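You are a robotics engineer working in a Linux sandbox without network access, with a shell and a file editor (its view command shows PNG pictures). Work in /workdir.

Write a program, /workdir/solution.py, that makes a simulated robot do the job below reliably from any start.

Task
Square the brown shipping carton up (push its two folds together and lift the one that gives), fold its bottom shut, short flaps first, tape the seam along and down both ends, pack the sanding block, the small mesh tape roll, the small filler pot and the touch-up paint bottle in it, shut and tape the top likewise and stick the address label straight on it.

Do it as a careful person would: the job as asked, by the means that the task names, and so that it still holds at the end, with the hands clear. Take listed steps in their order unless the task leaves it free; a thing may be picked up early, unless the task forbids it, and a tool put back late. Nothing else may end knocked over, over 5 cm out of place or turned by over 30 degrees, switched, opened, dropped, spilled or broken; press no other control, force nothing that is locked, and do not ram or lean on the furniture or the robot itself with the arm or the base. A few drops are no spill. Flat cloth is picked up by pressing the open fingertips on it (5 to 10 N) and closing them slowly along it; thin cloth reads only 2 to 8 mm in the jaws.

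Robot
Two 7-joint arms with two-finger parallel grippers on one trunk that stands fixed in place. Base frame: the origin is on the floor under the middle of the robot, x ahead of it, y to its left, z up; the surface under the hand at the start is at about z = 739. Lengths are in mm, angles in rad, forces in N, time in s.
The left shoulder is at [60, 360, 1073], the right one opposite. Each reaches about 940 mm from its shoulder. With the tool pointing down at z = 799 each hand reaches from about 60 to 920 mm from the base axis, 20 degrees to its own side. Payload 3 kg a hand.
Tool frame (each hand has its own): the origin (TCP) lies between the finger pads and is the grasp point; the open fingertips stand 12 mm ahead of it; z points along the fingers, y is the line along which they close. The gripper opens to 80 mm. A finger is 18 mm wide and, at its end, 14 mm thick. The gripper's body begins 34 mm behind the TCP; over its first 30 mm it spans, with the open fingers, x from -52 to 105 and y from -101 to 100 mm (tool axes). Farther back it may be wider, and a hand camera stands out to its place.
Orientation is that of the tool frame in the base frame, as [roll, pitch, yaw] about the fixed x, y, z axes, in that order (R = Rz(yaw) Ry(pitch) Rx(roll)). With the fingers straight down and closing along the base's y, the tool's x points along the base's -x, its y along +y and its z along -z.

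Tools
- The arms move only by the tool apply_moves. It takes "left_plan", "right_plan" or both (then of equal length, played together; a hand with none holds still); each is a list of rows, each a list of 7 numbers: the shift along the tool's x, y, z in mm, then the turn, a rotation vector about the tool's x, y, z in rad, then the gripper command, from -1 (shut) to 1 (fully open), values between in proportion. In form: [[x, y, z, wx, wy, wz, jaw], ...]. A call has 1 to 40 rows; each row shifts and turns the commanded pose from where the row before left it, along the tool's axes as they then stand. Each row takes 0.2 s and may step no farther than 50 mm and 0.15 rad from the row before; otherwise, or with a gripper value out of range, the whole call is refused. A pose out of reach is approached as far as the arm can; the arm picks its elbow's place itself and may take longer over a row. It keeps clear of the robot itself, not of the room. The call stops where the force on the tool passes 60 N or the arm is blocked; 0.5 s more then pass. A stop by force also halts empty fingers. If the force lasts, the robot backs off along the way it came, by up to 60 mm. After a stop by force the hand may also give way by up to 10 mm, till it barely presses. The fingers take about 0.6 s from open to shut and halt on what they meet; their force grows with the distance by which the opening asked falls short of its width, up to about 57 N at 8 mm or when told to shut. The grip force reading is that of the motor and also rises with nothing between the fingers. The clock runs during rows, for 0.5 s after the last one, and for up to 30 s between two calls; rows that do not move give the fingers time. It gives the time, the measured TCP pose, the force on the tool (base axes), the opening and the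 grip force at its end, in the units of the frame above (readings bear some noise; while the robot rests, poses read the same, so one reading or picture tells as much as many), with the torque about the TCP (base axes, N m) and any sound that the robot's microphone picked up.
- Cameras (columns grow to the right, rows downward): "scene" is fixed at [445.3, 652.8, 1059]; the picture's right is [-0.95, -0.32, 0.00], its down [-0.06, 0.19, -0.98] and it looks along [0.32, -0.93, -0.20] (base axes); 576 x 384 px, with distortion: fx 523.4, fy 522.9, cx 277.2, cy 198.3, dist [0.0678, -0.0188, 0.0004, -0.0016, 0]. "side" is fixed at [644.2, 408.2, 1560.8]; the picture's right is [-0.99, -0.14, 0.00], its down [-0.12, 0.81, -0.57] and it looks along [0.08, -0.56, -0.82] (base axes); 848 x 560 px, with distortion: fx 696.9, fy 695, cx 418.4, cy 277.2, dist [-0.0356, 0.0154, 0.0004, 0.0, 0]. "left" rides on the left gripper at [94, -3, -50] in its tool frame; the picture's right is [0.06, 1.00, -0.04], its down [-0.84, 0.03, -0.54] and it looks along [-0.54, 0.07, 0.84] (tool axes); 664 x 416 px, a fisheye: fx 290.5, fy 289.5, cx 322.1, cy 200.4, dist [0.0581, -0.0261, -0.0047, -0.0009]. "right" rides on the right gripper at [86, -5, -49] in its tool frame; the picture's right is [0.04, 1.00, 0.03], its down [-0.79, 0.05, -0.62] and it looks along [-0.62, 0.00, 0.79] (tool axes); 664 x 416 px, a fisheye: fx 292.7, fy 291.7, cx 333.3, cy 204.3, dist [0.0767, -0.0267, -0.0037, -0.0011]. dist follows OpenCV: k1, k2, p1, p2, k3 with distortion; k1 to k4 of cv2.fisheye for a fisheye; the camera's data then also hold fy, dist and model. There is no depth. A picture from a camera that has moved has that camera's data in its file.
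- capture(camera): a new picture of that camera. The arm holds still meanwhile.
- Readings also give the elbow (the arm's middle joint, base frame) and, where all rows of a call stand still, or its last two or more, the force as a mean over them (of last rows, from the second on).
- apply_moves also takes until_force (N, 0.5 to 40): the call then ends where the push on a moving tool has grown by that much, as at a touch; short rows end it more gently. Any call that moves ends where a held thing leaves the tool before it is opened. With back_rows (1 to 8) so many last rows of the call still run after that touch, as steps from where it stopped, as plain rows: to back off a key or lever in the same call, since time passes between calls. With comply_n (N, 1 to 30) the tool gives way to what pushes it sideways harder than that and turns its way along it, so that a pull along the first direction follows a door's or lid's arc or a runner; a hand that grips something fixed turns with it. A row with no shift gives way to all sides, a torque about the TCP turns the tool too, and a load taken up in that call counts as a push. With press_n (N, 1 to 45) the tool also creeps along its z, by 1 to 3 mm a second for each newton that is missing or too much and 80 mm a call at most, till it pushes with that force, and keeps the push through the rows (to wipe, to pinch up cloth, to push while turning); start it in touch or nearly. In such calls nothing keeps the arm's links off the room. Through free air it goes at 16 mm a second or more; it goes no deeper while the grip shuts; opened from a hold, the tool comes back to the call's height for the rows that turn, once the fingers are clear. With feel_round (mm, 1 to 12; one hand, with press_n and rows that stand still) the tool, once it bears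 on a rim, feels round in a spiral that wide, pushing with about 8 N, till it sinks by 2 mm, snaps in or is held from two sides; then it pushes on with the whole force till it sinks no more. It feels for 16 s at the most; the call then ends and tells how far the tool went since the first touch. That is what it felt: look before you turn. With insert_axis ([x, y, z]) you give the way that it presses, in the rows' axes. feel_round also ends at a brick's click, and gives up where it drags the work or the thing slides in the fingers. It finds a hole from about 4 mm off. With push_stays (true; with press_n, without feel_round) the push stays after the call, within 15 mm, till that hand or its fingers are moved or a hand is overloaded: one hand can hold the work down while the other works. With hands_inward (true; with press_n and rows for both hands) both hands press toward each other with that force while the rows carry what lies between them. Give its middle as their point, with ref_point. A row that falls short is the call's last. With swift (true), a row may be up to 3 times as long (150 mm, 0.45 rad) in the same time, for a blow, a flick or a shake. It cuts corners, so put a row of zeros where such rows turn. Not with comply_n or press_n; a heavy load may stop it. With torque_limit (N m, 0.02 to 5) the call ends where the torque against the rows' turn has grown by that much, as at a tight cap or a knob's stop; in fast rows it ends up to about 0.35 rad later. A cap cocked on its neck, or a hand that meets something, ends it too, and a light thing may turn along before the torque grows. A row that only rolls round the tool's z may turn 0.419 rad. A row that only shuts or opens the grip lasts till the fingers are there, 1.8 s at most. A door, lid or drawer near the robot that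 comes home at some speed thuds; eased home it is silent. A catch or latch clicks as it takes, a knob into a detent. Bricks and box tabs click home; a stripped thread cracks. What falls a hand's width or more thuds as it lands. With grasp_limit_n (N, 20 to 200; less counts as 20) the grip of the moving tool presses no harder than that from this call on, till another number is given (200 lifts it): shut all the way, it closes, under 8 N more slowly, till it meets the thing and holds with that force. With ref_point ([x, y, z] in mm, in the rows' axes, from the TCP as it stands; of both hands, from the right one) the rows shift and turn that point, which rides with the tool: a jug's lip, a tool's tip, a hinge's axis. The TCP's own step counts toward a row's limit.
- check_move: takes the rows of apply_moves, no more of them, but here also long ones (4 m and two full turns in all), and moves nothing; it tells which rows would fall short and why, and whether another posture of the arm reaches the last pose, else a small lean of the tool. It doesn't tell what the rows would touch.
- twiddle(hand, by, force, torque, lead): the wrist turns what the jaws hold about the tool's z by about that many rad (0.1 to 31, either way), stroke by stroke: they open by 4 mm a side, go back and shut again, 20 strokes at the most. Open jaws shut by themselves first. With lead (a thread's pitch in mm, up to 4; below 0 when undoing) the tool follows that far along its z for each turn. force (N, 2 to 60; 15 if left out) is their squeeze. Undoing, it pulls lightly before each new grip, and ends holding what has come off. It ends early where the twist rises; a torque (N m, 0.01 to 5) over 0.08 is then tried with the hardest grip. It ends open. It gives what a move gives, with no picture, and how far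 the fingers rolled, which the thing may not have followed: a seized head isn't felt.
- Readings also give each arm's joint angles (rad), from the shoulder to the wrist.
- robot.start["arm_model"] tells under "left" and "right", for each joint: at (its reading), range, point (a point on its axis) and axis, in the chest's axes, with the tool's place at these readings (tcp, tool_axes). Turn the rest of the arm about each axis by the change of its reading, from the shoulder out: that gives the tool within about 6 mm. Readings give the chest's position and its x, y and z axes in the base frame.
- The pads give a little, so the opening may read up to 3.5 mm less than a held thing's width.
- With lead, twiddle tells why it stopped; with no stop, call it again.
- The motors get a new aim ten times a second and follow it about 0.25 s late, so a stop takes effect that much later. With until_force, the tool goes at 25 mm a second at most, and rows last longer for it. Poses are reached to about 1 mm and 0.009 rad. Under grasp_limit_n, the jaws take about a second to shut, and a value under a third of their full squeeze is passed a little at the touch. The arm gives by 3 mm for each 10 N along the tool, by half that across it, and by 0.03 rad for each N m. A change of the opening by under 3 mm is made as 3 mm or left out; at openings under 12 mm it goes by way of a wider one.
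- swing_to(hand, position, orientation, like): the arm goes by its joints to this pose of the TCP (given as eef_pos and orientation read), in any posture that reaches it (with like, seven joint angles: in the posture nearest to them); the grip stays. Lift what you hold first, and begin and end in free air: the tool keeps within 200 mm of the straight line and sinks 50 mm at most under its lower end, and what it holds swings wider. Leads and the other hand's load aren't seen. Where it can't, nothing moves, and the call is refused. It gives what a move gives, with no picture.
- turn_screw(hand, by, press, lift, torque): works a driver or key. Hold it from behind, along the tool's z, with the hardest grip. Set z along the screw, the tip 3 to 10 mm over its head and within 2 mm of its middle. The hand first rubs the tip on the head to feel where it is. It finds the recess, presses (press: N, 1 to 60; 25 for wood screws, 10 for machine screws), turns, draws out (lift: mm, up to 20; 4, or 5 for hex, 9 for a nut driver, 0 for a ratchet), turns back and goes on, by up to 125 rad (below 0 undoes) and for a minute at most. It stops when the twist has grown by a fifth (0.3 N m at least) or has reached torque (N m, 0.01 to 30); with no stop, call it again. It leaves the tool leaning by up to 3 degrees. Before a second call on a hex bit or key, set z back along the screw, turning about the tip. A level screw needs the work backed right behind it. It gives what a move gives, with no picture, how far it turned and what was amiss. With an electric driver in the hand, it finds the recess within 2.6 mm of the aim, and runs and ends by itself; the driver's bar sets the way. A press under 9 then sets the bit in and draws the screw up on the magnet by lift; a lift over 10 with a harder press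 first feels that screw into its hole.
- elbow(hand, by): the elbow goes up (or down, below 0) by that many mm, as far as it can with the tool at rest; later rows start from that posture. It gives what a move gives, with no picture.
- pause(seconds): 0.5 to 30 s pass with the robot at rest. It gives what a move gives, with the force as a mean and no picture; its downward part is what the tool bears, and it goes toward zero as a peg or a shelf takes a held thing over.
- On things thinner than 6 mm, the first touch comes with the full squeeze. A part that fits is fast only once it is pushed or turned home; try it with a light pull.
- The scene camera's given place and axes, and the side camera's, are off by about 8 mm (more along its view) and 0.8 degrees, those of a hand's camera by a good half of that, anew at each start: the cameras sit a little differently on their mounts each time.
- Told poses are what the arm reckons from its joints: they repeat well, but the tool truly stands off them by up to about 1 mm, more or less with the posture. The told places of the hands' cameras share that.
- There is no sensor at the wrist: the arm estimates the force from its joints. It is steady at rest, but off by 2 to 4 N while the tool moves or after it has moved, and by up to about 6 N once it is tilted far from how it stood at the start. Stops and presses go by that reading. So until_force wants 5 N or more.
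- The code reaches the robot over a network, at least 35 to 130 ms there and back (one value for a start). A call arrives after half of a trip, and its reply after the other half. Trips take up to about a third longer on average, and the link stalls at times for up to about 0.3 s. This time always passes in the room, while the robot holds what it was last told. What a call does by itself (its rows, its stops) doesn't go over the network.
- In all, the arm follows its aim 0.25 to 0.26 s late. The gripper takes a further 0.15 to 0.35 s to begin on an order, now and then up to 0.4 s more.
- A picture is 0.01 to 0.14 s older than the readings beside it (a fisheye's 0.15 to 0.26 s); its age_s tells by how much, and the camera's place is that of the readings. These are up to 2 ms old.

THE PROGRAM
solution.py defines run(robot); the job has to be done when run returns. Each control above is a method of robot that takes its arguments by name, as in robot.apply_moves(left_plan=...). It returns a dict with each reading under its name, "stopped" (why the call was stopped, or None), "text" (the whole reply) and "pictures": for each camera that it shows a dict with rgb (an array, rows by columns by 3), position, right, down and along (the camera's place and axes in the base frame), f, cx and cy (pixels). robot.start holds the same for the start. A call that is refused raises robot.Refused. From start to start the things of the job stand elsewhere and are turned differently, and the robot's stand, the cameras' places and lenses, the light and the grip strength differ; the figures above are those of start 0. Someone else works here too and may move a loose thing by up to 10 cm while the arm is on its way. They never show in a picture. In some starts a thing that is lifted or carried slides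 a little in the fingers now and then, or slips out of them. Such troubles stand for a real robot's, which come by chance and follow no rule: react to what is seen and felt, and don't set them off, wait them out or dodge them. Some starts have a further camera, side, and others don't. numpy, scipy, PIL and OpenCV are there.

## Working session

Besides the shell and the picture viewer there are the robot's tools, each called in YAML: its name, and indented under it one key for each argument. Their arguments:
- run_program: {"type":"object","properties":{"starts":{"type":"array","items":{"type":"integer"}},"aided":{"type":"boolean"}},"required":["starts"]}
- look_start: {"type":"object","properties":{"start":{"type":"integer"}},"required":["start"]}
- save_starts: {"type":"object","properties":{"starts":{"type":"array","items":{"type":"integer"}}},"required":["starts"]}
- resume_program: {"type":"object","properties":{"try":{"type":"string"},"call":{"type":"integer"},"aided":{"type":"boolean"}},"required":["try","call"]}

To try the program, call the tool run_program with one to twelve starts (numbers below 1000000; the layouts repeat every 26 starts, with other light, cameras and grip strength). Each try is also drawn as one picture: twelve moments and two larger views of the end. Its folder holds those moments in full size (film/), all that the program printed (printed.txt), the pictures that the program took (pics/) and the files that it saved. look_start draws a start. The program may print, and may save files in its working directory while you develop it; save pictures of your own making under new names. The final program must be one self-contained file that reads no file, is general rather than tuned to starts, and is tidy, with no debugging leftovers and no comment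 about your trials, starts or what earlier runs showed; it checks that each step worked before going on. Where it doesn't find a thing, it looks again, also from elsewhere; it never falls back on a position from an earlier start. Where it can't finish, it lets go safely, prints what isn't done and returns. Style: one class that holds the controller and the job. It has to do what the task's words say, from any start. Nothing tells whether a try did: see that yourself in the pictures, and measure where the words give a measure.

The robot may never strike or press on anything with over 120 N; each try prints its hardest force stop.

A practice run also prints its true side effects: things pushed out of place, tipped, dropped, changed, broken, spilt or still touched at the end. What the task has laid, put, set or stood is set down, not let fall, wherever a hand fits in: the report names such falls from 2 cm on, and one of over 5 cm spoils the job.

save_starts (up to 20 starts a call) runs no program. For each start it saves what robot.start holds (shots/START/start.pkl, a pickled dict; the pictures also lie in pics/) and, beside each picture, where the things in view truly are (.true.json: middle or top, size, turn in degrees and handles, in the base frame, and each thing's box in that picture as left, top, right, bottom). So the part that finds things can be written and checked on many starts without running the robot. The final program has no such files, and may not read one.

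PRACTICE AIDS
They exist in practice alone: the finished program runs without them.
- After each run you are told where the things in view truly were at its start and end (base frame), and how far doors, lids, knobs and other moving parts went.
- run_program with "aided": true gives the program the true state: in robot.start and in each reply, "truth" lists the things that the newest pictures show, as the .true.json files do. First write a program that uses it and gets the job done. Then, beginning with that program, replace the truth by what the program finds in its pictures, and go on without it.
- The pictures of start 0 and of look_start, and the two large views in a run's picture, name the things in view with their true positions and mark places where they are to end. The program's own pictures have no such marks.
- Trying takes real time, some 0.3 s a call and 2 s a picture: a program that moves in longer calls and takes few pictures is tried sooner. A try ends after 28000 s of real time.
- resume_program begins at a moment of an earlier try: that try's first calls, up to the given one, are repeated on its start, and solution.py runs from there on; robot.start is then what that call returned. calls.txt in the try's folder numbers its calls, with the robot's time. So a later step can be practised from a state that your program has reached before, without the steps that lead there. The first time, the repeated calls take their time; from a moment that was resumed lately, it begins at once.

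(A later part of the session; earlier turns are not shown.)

```bash
cd /workdir && ls && cat mk.py && cat dev/extra.py
```

```text
brief.sh
dev
last.sh
mk.py
montage.py
pics
pics.sh
runs
shots
show.sh
solution.py
start0
tail.sh
#!/usr/bin/env python3
"""mk.py RUN|- FIRST LAST [extra steps]: builds solution.py for steps FIRST..LAST, resuming from RUN's state before FIRST"""
import sys, re, glob, pickle, base64, os
job = open('/workdir/dev/job.py').read(); wrap = open('/workdir/dev/wrap.py').read()
steps = 'take_folds square brace steer stand fold seal turn_over pack fold2 seal2 label'.split()
run, first, last = sys.argv[1:4]
if first.startswith('+'): i = steps.index(first[1:]) + 1
else: i = steps.index(first)
todo = (steps[i:steps.index(last) + 1] if last in steps else [last]) + sys.argv[4:]
todo = os.environ.get('PRE', '').split() + todo
state = ''
if run != '-':
    d = glob.glob('/workdir/runs/%03d_%s' % (int(run.split(':')[0]), 'start' + run.split(':')[1] if ':' in run else '*'))[0]
    raw = open(glob.glob(d + '/**/after_%s.pkl' % os.environ.get('AFTER', steps[i - 1]), recursive=True)[0], 'rb').read()
    state = base64.b64encode(raw).decode()
    print('resume', os.path.basename(d), 'call', pickle.loads(raw)['n'])
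extra = open('/workdir/dev/extra.py').read() if os.path.exists('/workdir/dev/extra.py') else ''
open('/workdir/solution.py', 'w').write(job + wrap.replace('#EXTRA', extra) + '\nSTEPS = %r\nSTATE = %r\n' % (todo, state))
compile(open('/workdir/solution.py').read(), 's', 'exec')
    def pick(self, name):
        self.holding = name
        return super().pick(name)

    def follow(self, track, options):
        f = sys._getframe(3)
        dropped = self.__dict__.setdefault('dropped', [])
        if f.f_code.co_name == 'pick' and self.jaw['left'] == 0 and abs(track[-1]['left'][2, 3] - self.table - 280) < .1 and self.holding not in dropped:
            dropped.append(self.holding); self.setbacks = 0
            k = len(track) - 1 - int(np.random.default_rng(int(self.now['time_s'] * 10)).integers(0, 3) == 0)
            super().follow(track[:k], options)
            self.jaw['left'] = min(80, self.gap('left') + 12)
            super().follow(track[k - 1:k] * 5, options)
            print('drop', self.holding, k, len(track))
            raise RuntimeError('test drop')
        return super().follow(track, options)

    def unwind(self, hand, T):
        if self.step == 'pack' and hand == 'left': log('  joints', sys._getframe(1).f_code.co_name, np.array(self.now[hand + '_joint angles']))
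        super().unwind(hand, T)

    def pack(self):
        for berth in (('roll', -1, -34, -20), ('bottle', -1, 21, 7), ('pot', 1, -3, 0), ('block', 1, -3, 0)):
            try:
                self.insist(self.stow, *berth)
            except RuntimeError as e:
                print('GAVE UP', berth[0], e); self.setbacks = 0; self.let_go(); self.packed[berth[0]] = self.goods.pop(berth[0], None) or self.packed[berth[0]]
```

```bash
cd /workdir && sed -n 1,420p dev/job.py
```

```text
"""Squares a flat carton up, shuts and tapes its bottom, packs it, shuts and tapes its top, and labels it.

Things are found by fitting their edges to the pictures of the two hand cameras. Most moves are laid out in the
carton's frame: u to the robot's right, v away from it along the seam, heights over the bench. Units are mm, degrees and N.
"""
import itertools
import re
from contextlib import suppress
from functools import partial
from types import SimpleNamespace as Thing

import cv2
import numpy as np
from scipy.ndimage import gaussian_filter, gaussian_filter1d
from scipy.optimize import least_squares
from scipy.signal import fftconvolve
from scipy.spatial.transform import Rotation

UP = np.array([0., 0., 1.])
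HANDS = ('left', 'right')
FLAPS = ('left', 'far', 'right', 'near')
WORK_YAW = -10
# Heights of the upper flaps' hinges: while the carton stands on its open top flaps, and once it stands on its bottom.
UPSIDE_DOWN, UPRIGHT = 186, 103
# The label's height on its feeder, and the tray's rough half sides.
FEEDER, TRAY = 75, np.array([95, 147])
# The tape gun's roller in the frame of the hand that holds it.
ROLLER = np.array([-175, -33.5, 0])
# Rough width, length and height of the goods.
SIZES = {'roll': (57, 57, 48), 'bottle': (48, 48, 62), 'pot': (56, 56, 52), 'block': (52, 90, 26)}
# Colours: log red over green, log blue over green, and their spreads.
TINTS = {'roll': (.07, -.6, .12, .22), 'bottle': (-.42, .5, .3, .25), 'pot': (1, -.02, .3, .22), 'block': (.51, -.19, .14, .16),
         'tape gun': (.85, -.1, .35, .22), 'label': (0, 0, .12, .15), 'white': (.02, -.06, .12, .18), 'any': (0, 0, 99, 99)}
# Where the cameras are moved on a first, second, ... attempt.
ELSEWHERE = np.array([(0, 0, 0), (-40, 50, 25), (20, -45, 10), (-70, -20, 50), (10, 70, 40), (-20, -30, 30)])


def check(condition, complaint):
    if not condition:
        raise RuntimeError(complaint)


# ---- geometry

def unit(v):
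    v = np.asarray(v, float)
    return v / np.linalg.norm(v)


def sin(deg):
    return np.sin(np.radians(deg))


def cos(deg):
    return np.cos(np.radians(deg))


def rot(axis, deg):
    return Rotation.from_rotvec(unit(axis) * np.radians(deg)).as_matrix()


def pose(point, R, tip=(0, 0, 0)):
    """The pose with axes R that brings its own point `tip` to `point`."""
    T = np.eye(4)
    T[:3, :3] = R
    T[:3, 3] = point - R @ np.asarray(tip, float)
    return T


def axes(z, x):
    z = unit(z)
    x = unit(np.asarray(x) - z * np.dot(x, z))
    return np.column_stack([x, np.cross(z, x), z])


def between(A, B, s):
    w = Rotation.from_matrix(A[:3, :3].T @ B[:3, :3]).as_rotvec()
    return pose(A[:3, 3] * (1 - s) + B[:3, 3] * s, A[:3, :3] @ Rotation.from_rotvec(w * s).as_matrix())


def shifted(T, by):
    return pose(T[:3, 3] + by, T[:3, :3])


def apart(A, B):
    return np.linalg.norm(A[:3, 3] - B[:3, 3]), Rotation.from_matrix(A[:3, :3].T @ B[:3, :3]).magnitude()


def outside(offsets, yaw, half):
    """How far these offsets from a rectangle's middle lie outside of it, seen from above; below zero within it."""
    d = abs(offsets @ rot(UP, yaw))[..., :2] - half
    return np.linalg.norm(np.maximum(d, 0), axis=-1) + np.minimum(d.max(axis=-1), 0)


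# ---- pictures

def pixels(view, points):
    """Where these points show in a fisheye picture; far outside of it if they don't."""
    p = (np.asarray(points, float) - view.eye) @ view.R
    r = np.hypot(p[..., 0], p[..., 1]) + 1e-9
    t = np.arctan2(r, p[..., 2])
    spread = np.where(t < 1.03, t * np.polyval(view.lens, t * t), 9)
    return (p[..., :2] * (spread / r)[..., None] * view.f + view.c).astype(np.float32)


def rays(view, places):
    """The directions, in the camera's axes, of these places in its picture."""
    a = (np.asarray(places, float) - view.c) / view.f
    spread = np.linalg.norm(a, axis=-1, keepdims=True) + 1e-9
    t = np.linspace(0, 1.2, 200)
    t = np.interp(spread, t * np.polyval(view.lens, t * t), t)
    return np.concatenate([a / spread * np.sin(t), np.cos(t)], -1)


def sample(image, places):
    return cv2.remap(image, places.astype(np.float32), None, cv2.INTER_LINEAR)


def outline(points):
    """A line through these points, as short strokes."""
    return np.stack([points[:-1], points[1:]], 1)


def box(middle, sides, eye, count=6):
    """The edges of a box with these three half sides; those hidden from the eye are NaN."""
    seen, edges = np.linalg.solve(np.transpose(sides), eye - middle), []
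    for i, s, t in itertools.product(range(3), (-1, 1), (-1, 1)):
        centre = middle + s * sides[i - 1] + t * sides[i - 2] + (0 if max(s * seen[i - 1], t * seen[i - 2]) > 1 else np.nan)
        edges.append(outline(np.linspace(centre - sides[i], centre + sides[i], count + 1)))
    return np.concatenate(edges)


def ring(middle, a, b, first=0, last=360, count=20):
    angles = np.linspace(first, last, count + 1)[:, None]
    return outline(middle + cos(angles) * a + sin(angles) * b)


def drum(middle, half, radius, eye):
    """The silhouette of a cylinder whose axis reaches `half` to either side of its middle."""
    half = half * np.sign((eye - middle) @ half)
    side = radius * unit(np.cross(half, eye - middle))
    front = np.cross(side, unit(half))
    limit = np.degrees(np.arccos(min(radius ** 2 / ((eye - middle) @ front), 1)))
    flanks = [outline(middle + cos(limit) * front + s * sin(limit) * side + np.linspace(-half, half, 6)) for s in (-1, 1)]
    return np.concatenate([ring(middle + half, front, side, limit, 360 - limit, 12), ring(middle - half, front, side, -limit, limit, 8), *flanks])


def likeness(tone, tint):
    """From 0 to 1, how near these colours are to a thing's: log red and blue over green, and their spreads."""
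    return np.exp(-.5 * (((tone[..., 1:] / 2 - tint[:2]) / tint[2:]) ** 2).sum(-1))


def shows_paper(view, point):
    """Whether something white lies at this point."""
    patch = np.stack(np.meshgrid(range(-28, 29, 4), range(-28, 29, 4), [0]), -1)[:, :, 0]
    blue = sample(view.tone, pixels(view, point + patch)) @ [1, -1 / 6, 1 / 3]
    return np.percentile(blue, 80) > np.median(view.tone[view.clear > 0, 0]) + .25


def edge_profiles(view, strokes, reach):
    """How clear an edge the view shows along each stroke, moved sideways by -reach to reach pixels."""
    way = strokes[:, 1] - strokes[:, 0]
    normal = way[:, ::-1] * [1, -1] / np.linalg.norm(way, axis=1, keepdims=True)
    places = np.linspace(strokes[:, 0], strokes[:, 1], 8, axis=1)[:, :, None] + np.arange(-reach, reach + 1)[:, None] * normal[:, None, None]
    tone, clear = (sample(image, places.reshape(len(way), -1, 2)).reshape(*places.shape[:3], -1) for image in (view.tone, view.clear))
    step = np.linalg.norm(np.gradient(tone.mean(1), axis=1), axis=2)
    around = gaussian_filter1d(step, 5, axis=1)
    return (step - around) / (around + .012) * clear.min((1, 3)), normal


def fit(views, model, guess, spread):
    """The numbers, within their spread of the guess, for which the model's edges show best; and how clearly they do."""
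    best, spread, random = np.array(guess, float), np.array(spread, float), np.random.default_rng(0)
    for share in (1, .3, .1, .03):
        trials = random.uniform(-share, share, (int(3000 + 27000 * share), len(best))).astype(np.float32)
        trials[0] = 0
        scores, count = -(((best - guess) / spread + trials) ** 2).sum(1), 0
        for view in views:
            strokes = np.array([pixels(view, model(best + d, view.eye)) for d in [0 * spread, *np.diag(spread / 100)]])
            usable = np.isfinite(strokes).all((0, 2, 3)) & (np.linalg.norm(strokes[0, :, 0] - strokes[0, :, 1], axis=1) > 2.5)
            usable &= sample(view.clear, np.nan_to_num(strokes[0])).all(1)
            if usable.any():
                strokes = strokes[:, usable]
                moves = 100 * (strokes[1:] - strokes[0]).mean(2)
                reach = int(min(share * np.linalg.norm(moves, axis=2).sum(0).max(), 250)) + 12
                profiles, normal = edge_profiles(view, strokes[0], reach)
                for profile, move in zip(gaussian_filter1d(profiles, reach / 40, axis=1), (moves * normal).sum(2).T):
                    scores += np.interp(trials @ move, np.arange(-reach, reach + 1), profile)
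                count += usable.sum()
        best += trials[scores.argmax()] * spread
    return best, scores.max() / (count + 8)


def best_fit(views, model, guesses, spread, enough=np.inf):
    """The clearest fit from these guesses, or the first one that is clear enough."""
    best = None, -np.inf
    for guess in guesses:
        if best[1] < enough:
            best = max(best, fit(views, model, guess, spread), key=lambda found: found[1])
    return best


def sweep(views, height, model, yaws, patches, step=3):
    """Searches the whole bench, at this height, for the model's outline from above; patches gives tints, and between which radii they lie."""
    xs, ys = np.arange(420, 1050, step), np.arange(-860, 640, step)
    plane = np.stack(np.meshgrid(xs, ys, [height]), -1)[:, :, 0]
    edges, alike, weights = 0, 0, .5
    for view in views:
        places = pixels(view, plane)
        tone = sample(view.tone, places)
        weight = cv2.erode(sample(view.clear, places), None) * np.minimum(350 / np.linalg.norm(plane - view.eye, axis=2), 1) ** 3
        down, along = np.gradient(tone, axis=(0, 1))
        slope = ((along + 1j * down) ** 2).sum(2)
        edges, weights = edges + weight * slope / (abs(slope) + .002), weights + weight
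        alike = alike + weight * [likeness(tone, TINTS[tint]) for tint in patches]
    radius = step * np.hypot(*np.mgrid[-15:16, -15:16])
    rings = [(radius >= inner) & (radius <= outer) for inner, outer in patches.values()]
    alike = np.prod([cv2.filter2D(share, -1, mask / mask.sum()) for share, mask in zip(alike / weights, rings)], axis=0).clip(0) ** (1 / len(rings))
    best, edges = (-1, None), gaussian_filter(edges / weights, .8)
    for yaw in yaws:
        strokes = model((0, 0, yaw), np.array([1, 1, 1e6])) @ [1, 1j, 0] / step
        strokes = strokes[abs(strokes[:, 1] - strokes[:, 0]) > .5]
        way, dots = strokes[:, 1] - strokes[:, 0], np.linspace(*strokes.T, 30).round()
        rows, columns = int(abs(dots.imag).max()), int(abs(dots.real).max())
        stencil = np.zeros((2 * rows + 1, 2 * columns + 1), complex)
        np.add.at(stencil, (rows - dots.imag.astype(int), columns - dots.real.astype(int)), -way.conj() ** 2 / abs(way))
        score = fftconvolve(edges, stencil / abs(stencil).sum(), 'same').real * alike
        row, column = np.unravel_index(score.argmax(), score.shape)
        best = max(best, (score.max(), [xs[column], ys[row], yaw]))
    return best[::-1]


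class Packer:
    def __init__(self, robot):
        self.robot = robot
        self.now = robot.start
        self.heard = []
        self.jaw = {h: 80. for h in HANDS}
        self.aim = {h: self.at(h) for h in HANDS}
        self.unsure = {h: False for h in HANDS}
        self.arms = robot.start['arm_model']
        self.shoulder = {h: np.add(robot.start['chest position'], self.arms[h]['point'][0]) for h in HANDS}
        self.mount = {h: np.zeros(6) for h in HANDS}
        self.attempt = 0
        self.table = 739.
        self.rim = UPSIDE_DOWN
        self.packed = {}
        self.roller = None

    def steps(self):
        return [('squaring the carton up', self.erect),
                ('standing it on its top', self.stand),
                ('folding its bottom', self.fold),
                ('taping its bottom', partial(self.insist, self.seal)),
                ('turning it over', self.turn_over),
                ('packing the goods', self.pack),
                ('folding its top', self.fold),
                ('taping its top', partial(self.insist, self.seal)),
                ('sticking the label on', partial(self.insist, self.label))]

    def work(self):
        steps = self.steps()
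        for done, (_, step) in enumerate(steps):
            try:
                step()
            except Exception as trouble:
                print(f'Stopped: {trouble}. Not done:', ', '.join(name for name, _ in steps[done:]))
                return self.let_go()
        print('The carton is packed, taped and labelled.')

    def insist(self, step, *args):
        """Does a step that begins by looking; if it fails, lets go and starts it over, looking from elsewhere."""
        for self.attempt in range(len(ELSEWHERE)):
            try:
                return step(*args)
            except RuntimeError as trouble:
                if self.attempt == len(ELSEWHERE) - 1:
                    raise
                print(f'Trying again: {trouble}.')
                self.let_go()

    def let_go(self):
        """Gets both hands up and clear of the work; a held tape gun is laid back first, and a held good set down."""
        if self.gap('right') < 12:
            self.roller = None
        for hand in HANDS[::-1]:
            try:
                T = self.aim[hand]
                if hand == 'right' and self.roller is not None:
                    T = shifted(T, max(self.table + self.rim + 40 - T[2] @ [*self.roller, 1], 0) * UP)
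                    self.go(right=[T, shifted(T, 120 * self.u)], speed=100)
                    self.return_gun()
                else:
                    if hand == 'left' and self.jaw[hand] == 0 and self.gap(hand) > 15:
                        self.go(left=shifted(T, (self.table + 14 - T[2, 3]) * UP), until_force=7)
                    self.go(jaw={hand: min(self.gap(hand) + 15, 80)}, wait=3)
                    T = shifted(T, max(self.table + 300 - T[2, 3], 0) * UP)
                    outward = max(100 - T[1, 3], 0) if hand == 'left' else min(-340 - T[1, 3], 0)
                    self.go(**{hand: [T, shifted(T, [0, outward, 0])]}, speed=100)
            except (RuntimeError, self.robot.Refused) as trouble:
                print(f'While letting go: {trouble}.')

    # ---- moving

    def call(self, name, **args):
        reply = getattr(self.robot, name)(**args)
        if 'left_eef_pos' in reply:
            self.now = reply
        self.heard += re.findall(r'\b(?:rip|snap)\b', reply['text'])
        return reply

    def at(self, hand):
        return pose(np.array(self.now[hand + '_eef_pos']), Rotation.from_euler('xyz', self.now[hand + '_orientation']).as_matrix())

    def force(self, hand):
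        return np.array(self.now[hand + '_contact_force'])

    def gap(self, hand):
        return self.now[hand + '_finger_gap']

    def give(self, hand):
        """How far the hand is pushed off its aim."""
        return (self.at(hand) - self.aim[hand])[:3, 3]

    def stretch(self, T, hand='left'):
        """The distance from shoulder to wrist that this pose takes of the arm, which has 719 mm."""
        x, y, z = (T[:3, 3] - self.shoulder[hand]) @ T[:3, :3]
        return np.hypot(np.hypot(x, y) - 88, z - 210)

    def go(self, left=None, right=None, jaw=None, speed=240., turn=.74, wait=0, **options):
        """Moves the hands through their poses in step, with the jaws' openings in mm; tells if a touch that was asked for ended it."""
        ways = {h: p if isinstance(p, list) else [p] for h, p in zip(HANDS, (left, right)) if p is not None}
        for h in jaw or {}:
            self.jaw[h] = jaw[h]
            ways.setdefault(h, [self.aim[h]])
        track = [{h: self.aim[h] for h in ways}]
        for i in range(max(map(len, ways.values()))):
            legs = {h: (track[-1][h], way[min(i, len(way) - 1)]) for h, way in ways.items()}
            far, angle = np.max([apart(*leg) for leg in legs.values()], axis=0)
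            n = max(1, int(np.ceil(max(far / speed, angle / turn) * 5 - 1e-6)))
            track += [{h: between(*leg, (k + 1) / n) for h, leg in legs.items()} for k in range(n)]
        goal, track = track[-1], track[1:] + track[-1:] * wait
        for _ in range(5):
            while track:
                track = self.follow(track, options)
                if self.now['stopped']:
                    check('until_force' in options, self.now['stopped'])
                    return True
            far, angle = np.max([apart(self.aim[h], T) for h, T in goal.items()], axis=0)
            if far > 8 or angle > .06:
                track = [goal]
        check(far < 40, 'a pose is out of reach')
        return False

    def follow(self, track, options):
        """Goes along the track as far as one call can, up to the first row that falls short; gives the rest of the track."""
        ways, plans = {h: [self.aim[h]] for h in track[0]}, {h + '_plan': [] for h in track[0]}
        for poses, (h, way) in itertools.product(track[:40], ways.items()):
            far, angle = apart(way[-1], poses[h])
            way.append(between(way[-1], poses[h], 1 / max(1, far / 49, angle / .149)))
            step = np.linalg.inv(way[-2]) @ way[-1]
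            plans[h + '_plan'].append(np.r_[step[:3, 3], Rotation.from_matrix(step[:3, :3]).as_rotvec(), self.jaw[h] / 40 - 1].tolist())
        count = min([len(way) - 1, *map(int, re.findall(r'fall short: row (\d+)', self.call('check_move', **plans)['text']))])
        reply = self.call('apply_moves', **{name: rows[:count] for name, rows in plans.items()}, **options)
        for h, way in ways.items():
            load = np.linalg.norm(self.force(h))
            cut_short = bool(reply['stopped']) or h + ' hand out of reach' in reply['text'] or apart(self.at(h), way[count])[0] > 5 + load
            self.aim[h] = self.at(h) if cut_short or self.unsure[h] and load < 4 else way[count]
            self.unsure[h] = cut_short or self.unsure[h] and (load >= 4 or apart(way[0], way[count])[0] < 15)
        return track[count:]

    def unwind(self, hand, T):
        """Brings an arm that has wound itself up to this pose, and there back into its plain posture, if it can."""
        angles = self.now[hand + '_joint angles']
        if abs(angles[2]) > .45 or abs(angles[4]) > 1:
            self.go(**{hand: T})
            x, y, _ = T[:3, 3] - self.shoulder[hand]
            like = [float(np.arctan2(y, x) * np.sign(self.arms[hand]['axis'][0][2])), .2, 0, 2, 0, 1, 0]
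            with suppress(self.robot.Refused):
                self.call('swing_to', hand=hand, position=T[:3, 3].tolist(), orientation=Rotation.from_matrix(T[:3, :3]).as_euler('xyz').tolist(), like=like)

    def both(self, way, **options):
        """Moves both hands; way(side) gives the left one's poses for -1, the right one's for 1."""
        return self.go(way(-1), way(1), **options)

    def touch(self, hand, T):
        """Feels its way down to about this pose, backs off, and tells how far above the pose it met something."""
        check(self.go(**{hand: shifted(T, -12 * UP)}, speed=12, until_force=6), f'the {hand} hand felt no bench')
        level = self.at(hand)[2, 3] - T[2, 3]
        self.go(**{hand: shifted(T, (level + 20) * UP)})
        return level

    def bear(self, hand, push):
        """Lowers a hand that rests on the carton till it presses with about this force."""
        for _ in range(4):
            missing = push - self.force(hand)[2]
            if missing > 3:
                self.go(**{hand: shifted(self.aim[hand], -missing / 3.5 * UP)}, speed=20)
        check(self.force(hand)[2] > push / 2, f"the {hand} hand doesn't feel the carton")

    # ---- seeing

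    def set_camera(self, view):
        picture, error = view.picture, self.mount[view.hand]
        R = np.column_stack([picture[k] for k in ('right', 'down', 'along')])
        view.eye, view.R = picture['position'] + R @ error[:3], R @ Rotation.from_rotvec(error[3:] / 600).as_matrix()

    def view(self, hand, picture):
        """A picture made ready for measuring; `clear` is where neither the fingers nor the lens's rim are in the way."""
        view = Thing(hand=hand, picture=picture, f=np.array([picture['f'], picture['fy']]), c=np.array([picture['cx'], picture['cy']]), lens=[*picture['dist'][::-1], 1])
        self.set_camera(view)
        red, green, blue = cv2.split(np.log(cv2.GaussianBlur(picture['rgb'].astype(np.float32), None, .7) + 8))
        view.tone = cv2.merge([(red + green + blue) / 3, 2 * (red - green), 2 * (blue - green)])
        clear = (rays(view, np.stack(np.indices(red.shape)[::-1], -1))[..., 2] > .55).astype(np.uint8)
        for s in (-1, 1):
            finger = np.array([(x, s * (self.gap(hand) / 2 + y), z, 1) for x in (-11, 11) for y, z in ((0, 13), (15, 13), (24, -12), (27, -22), (0, -22), (0, -30))])
            corners = pixels(view, finger @ self.at(hand)[:3].T).astype(np.int32)
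            cv2.fillConvexPoly(clear, cv2.convexHull(corners[abs(corners).max(1) < 900]), 0)
        view.clear = cv2.erode(clear, np.ones((7, 7)), borderValue=0)
        return view
```

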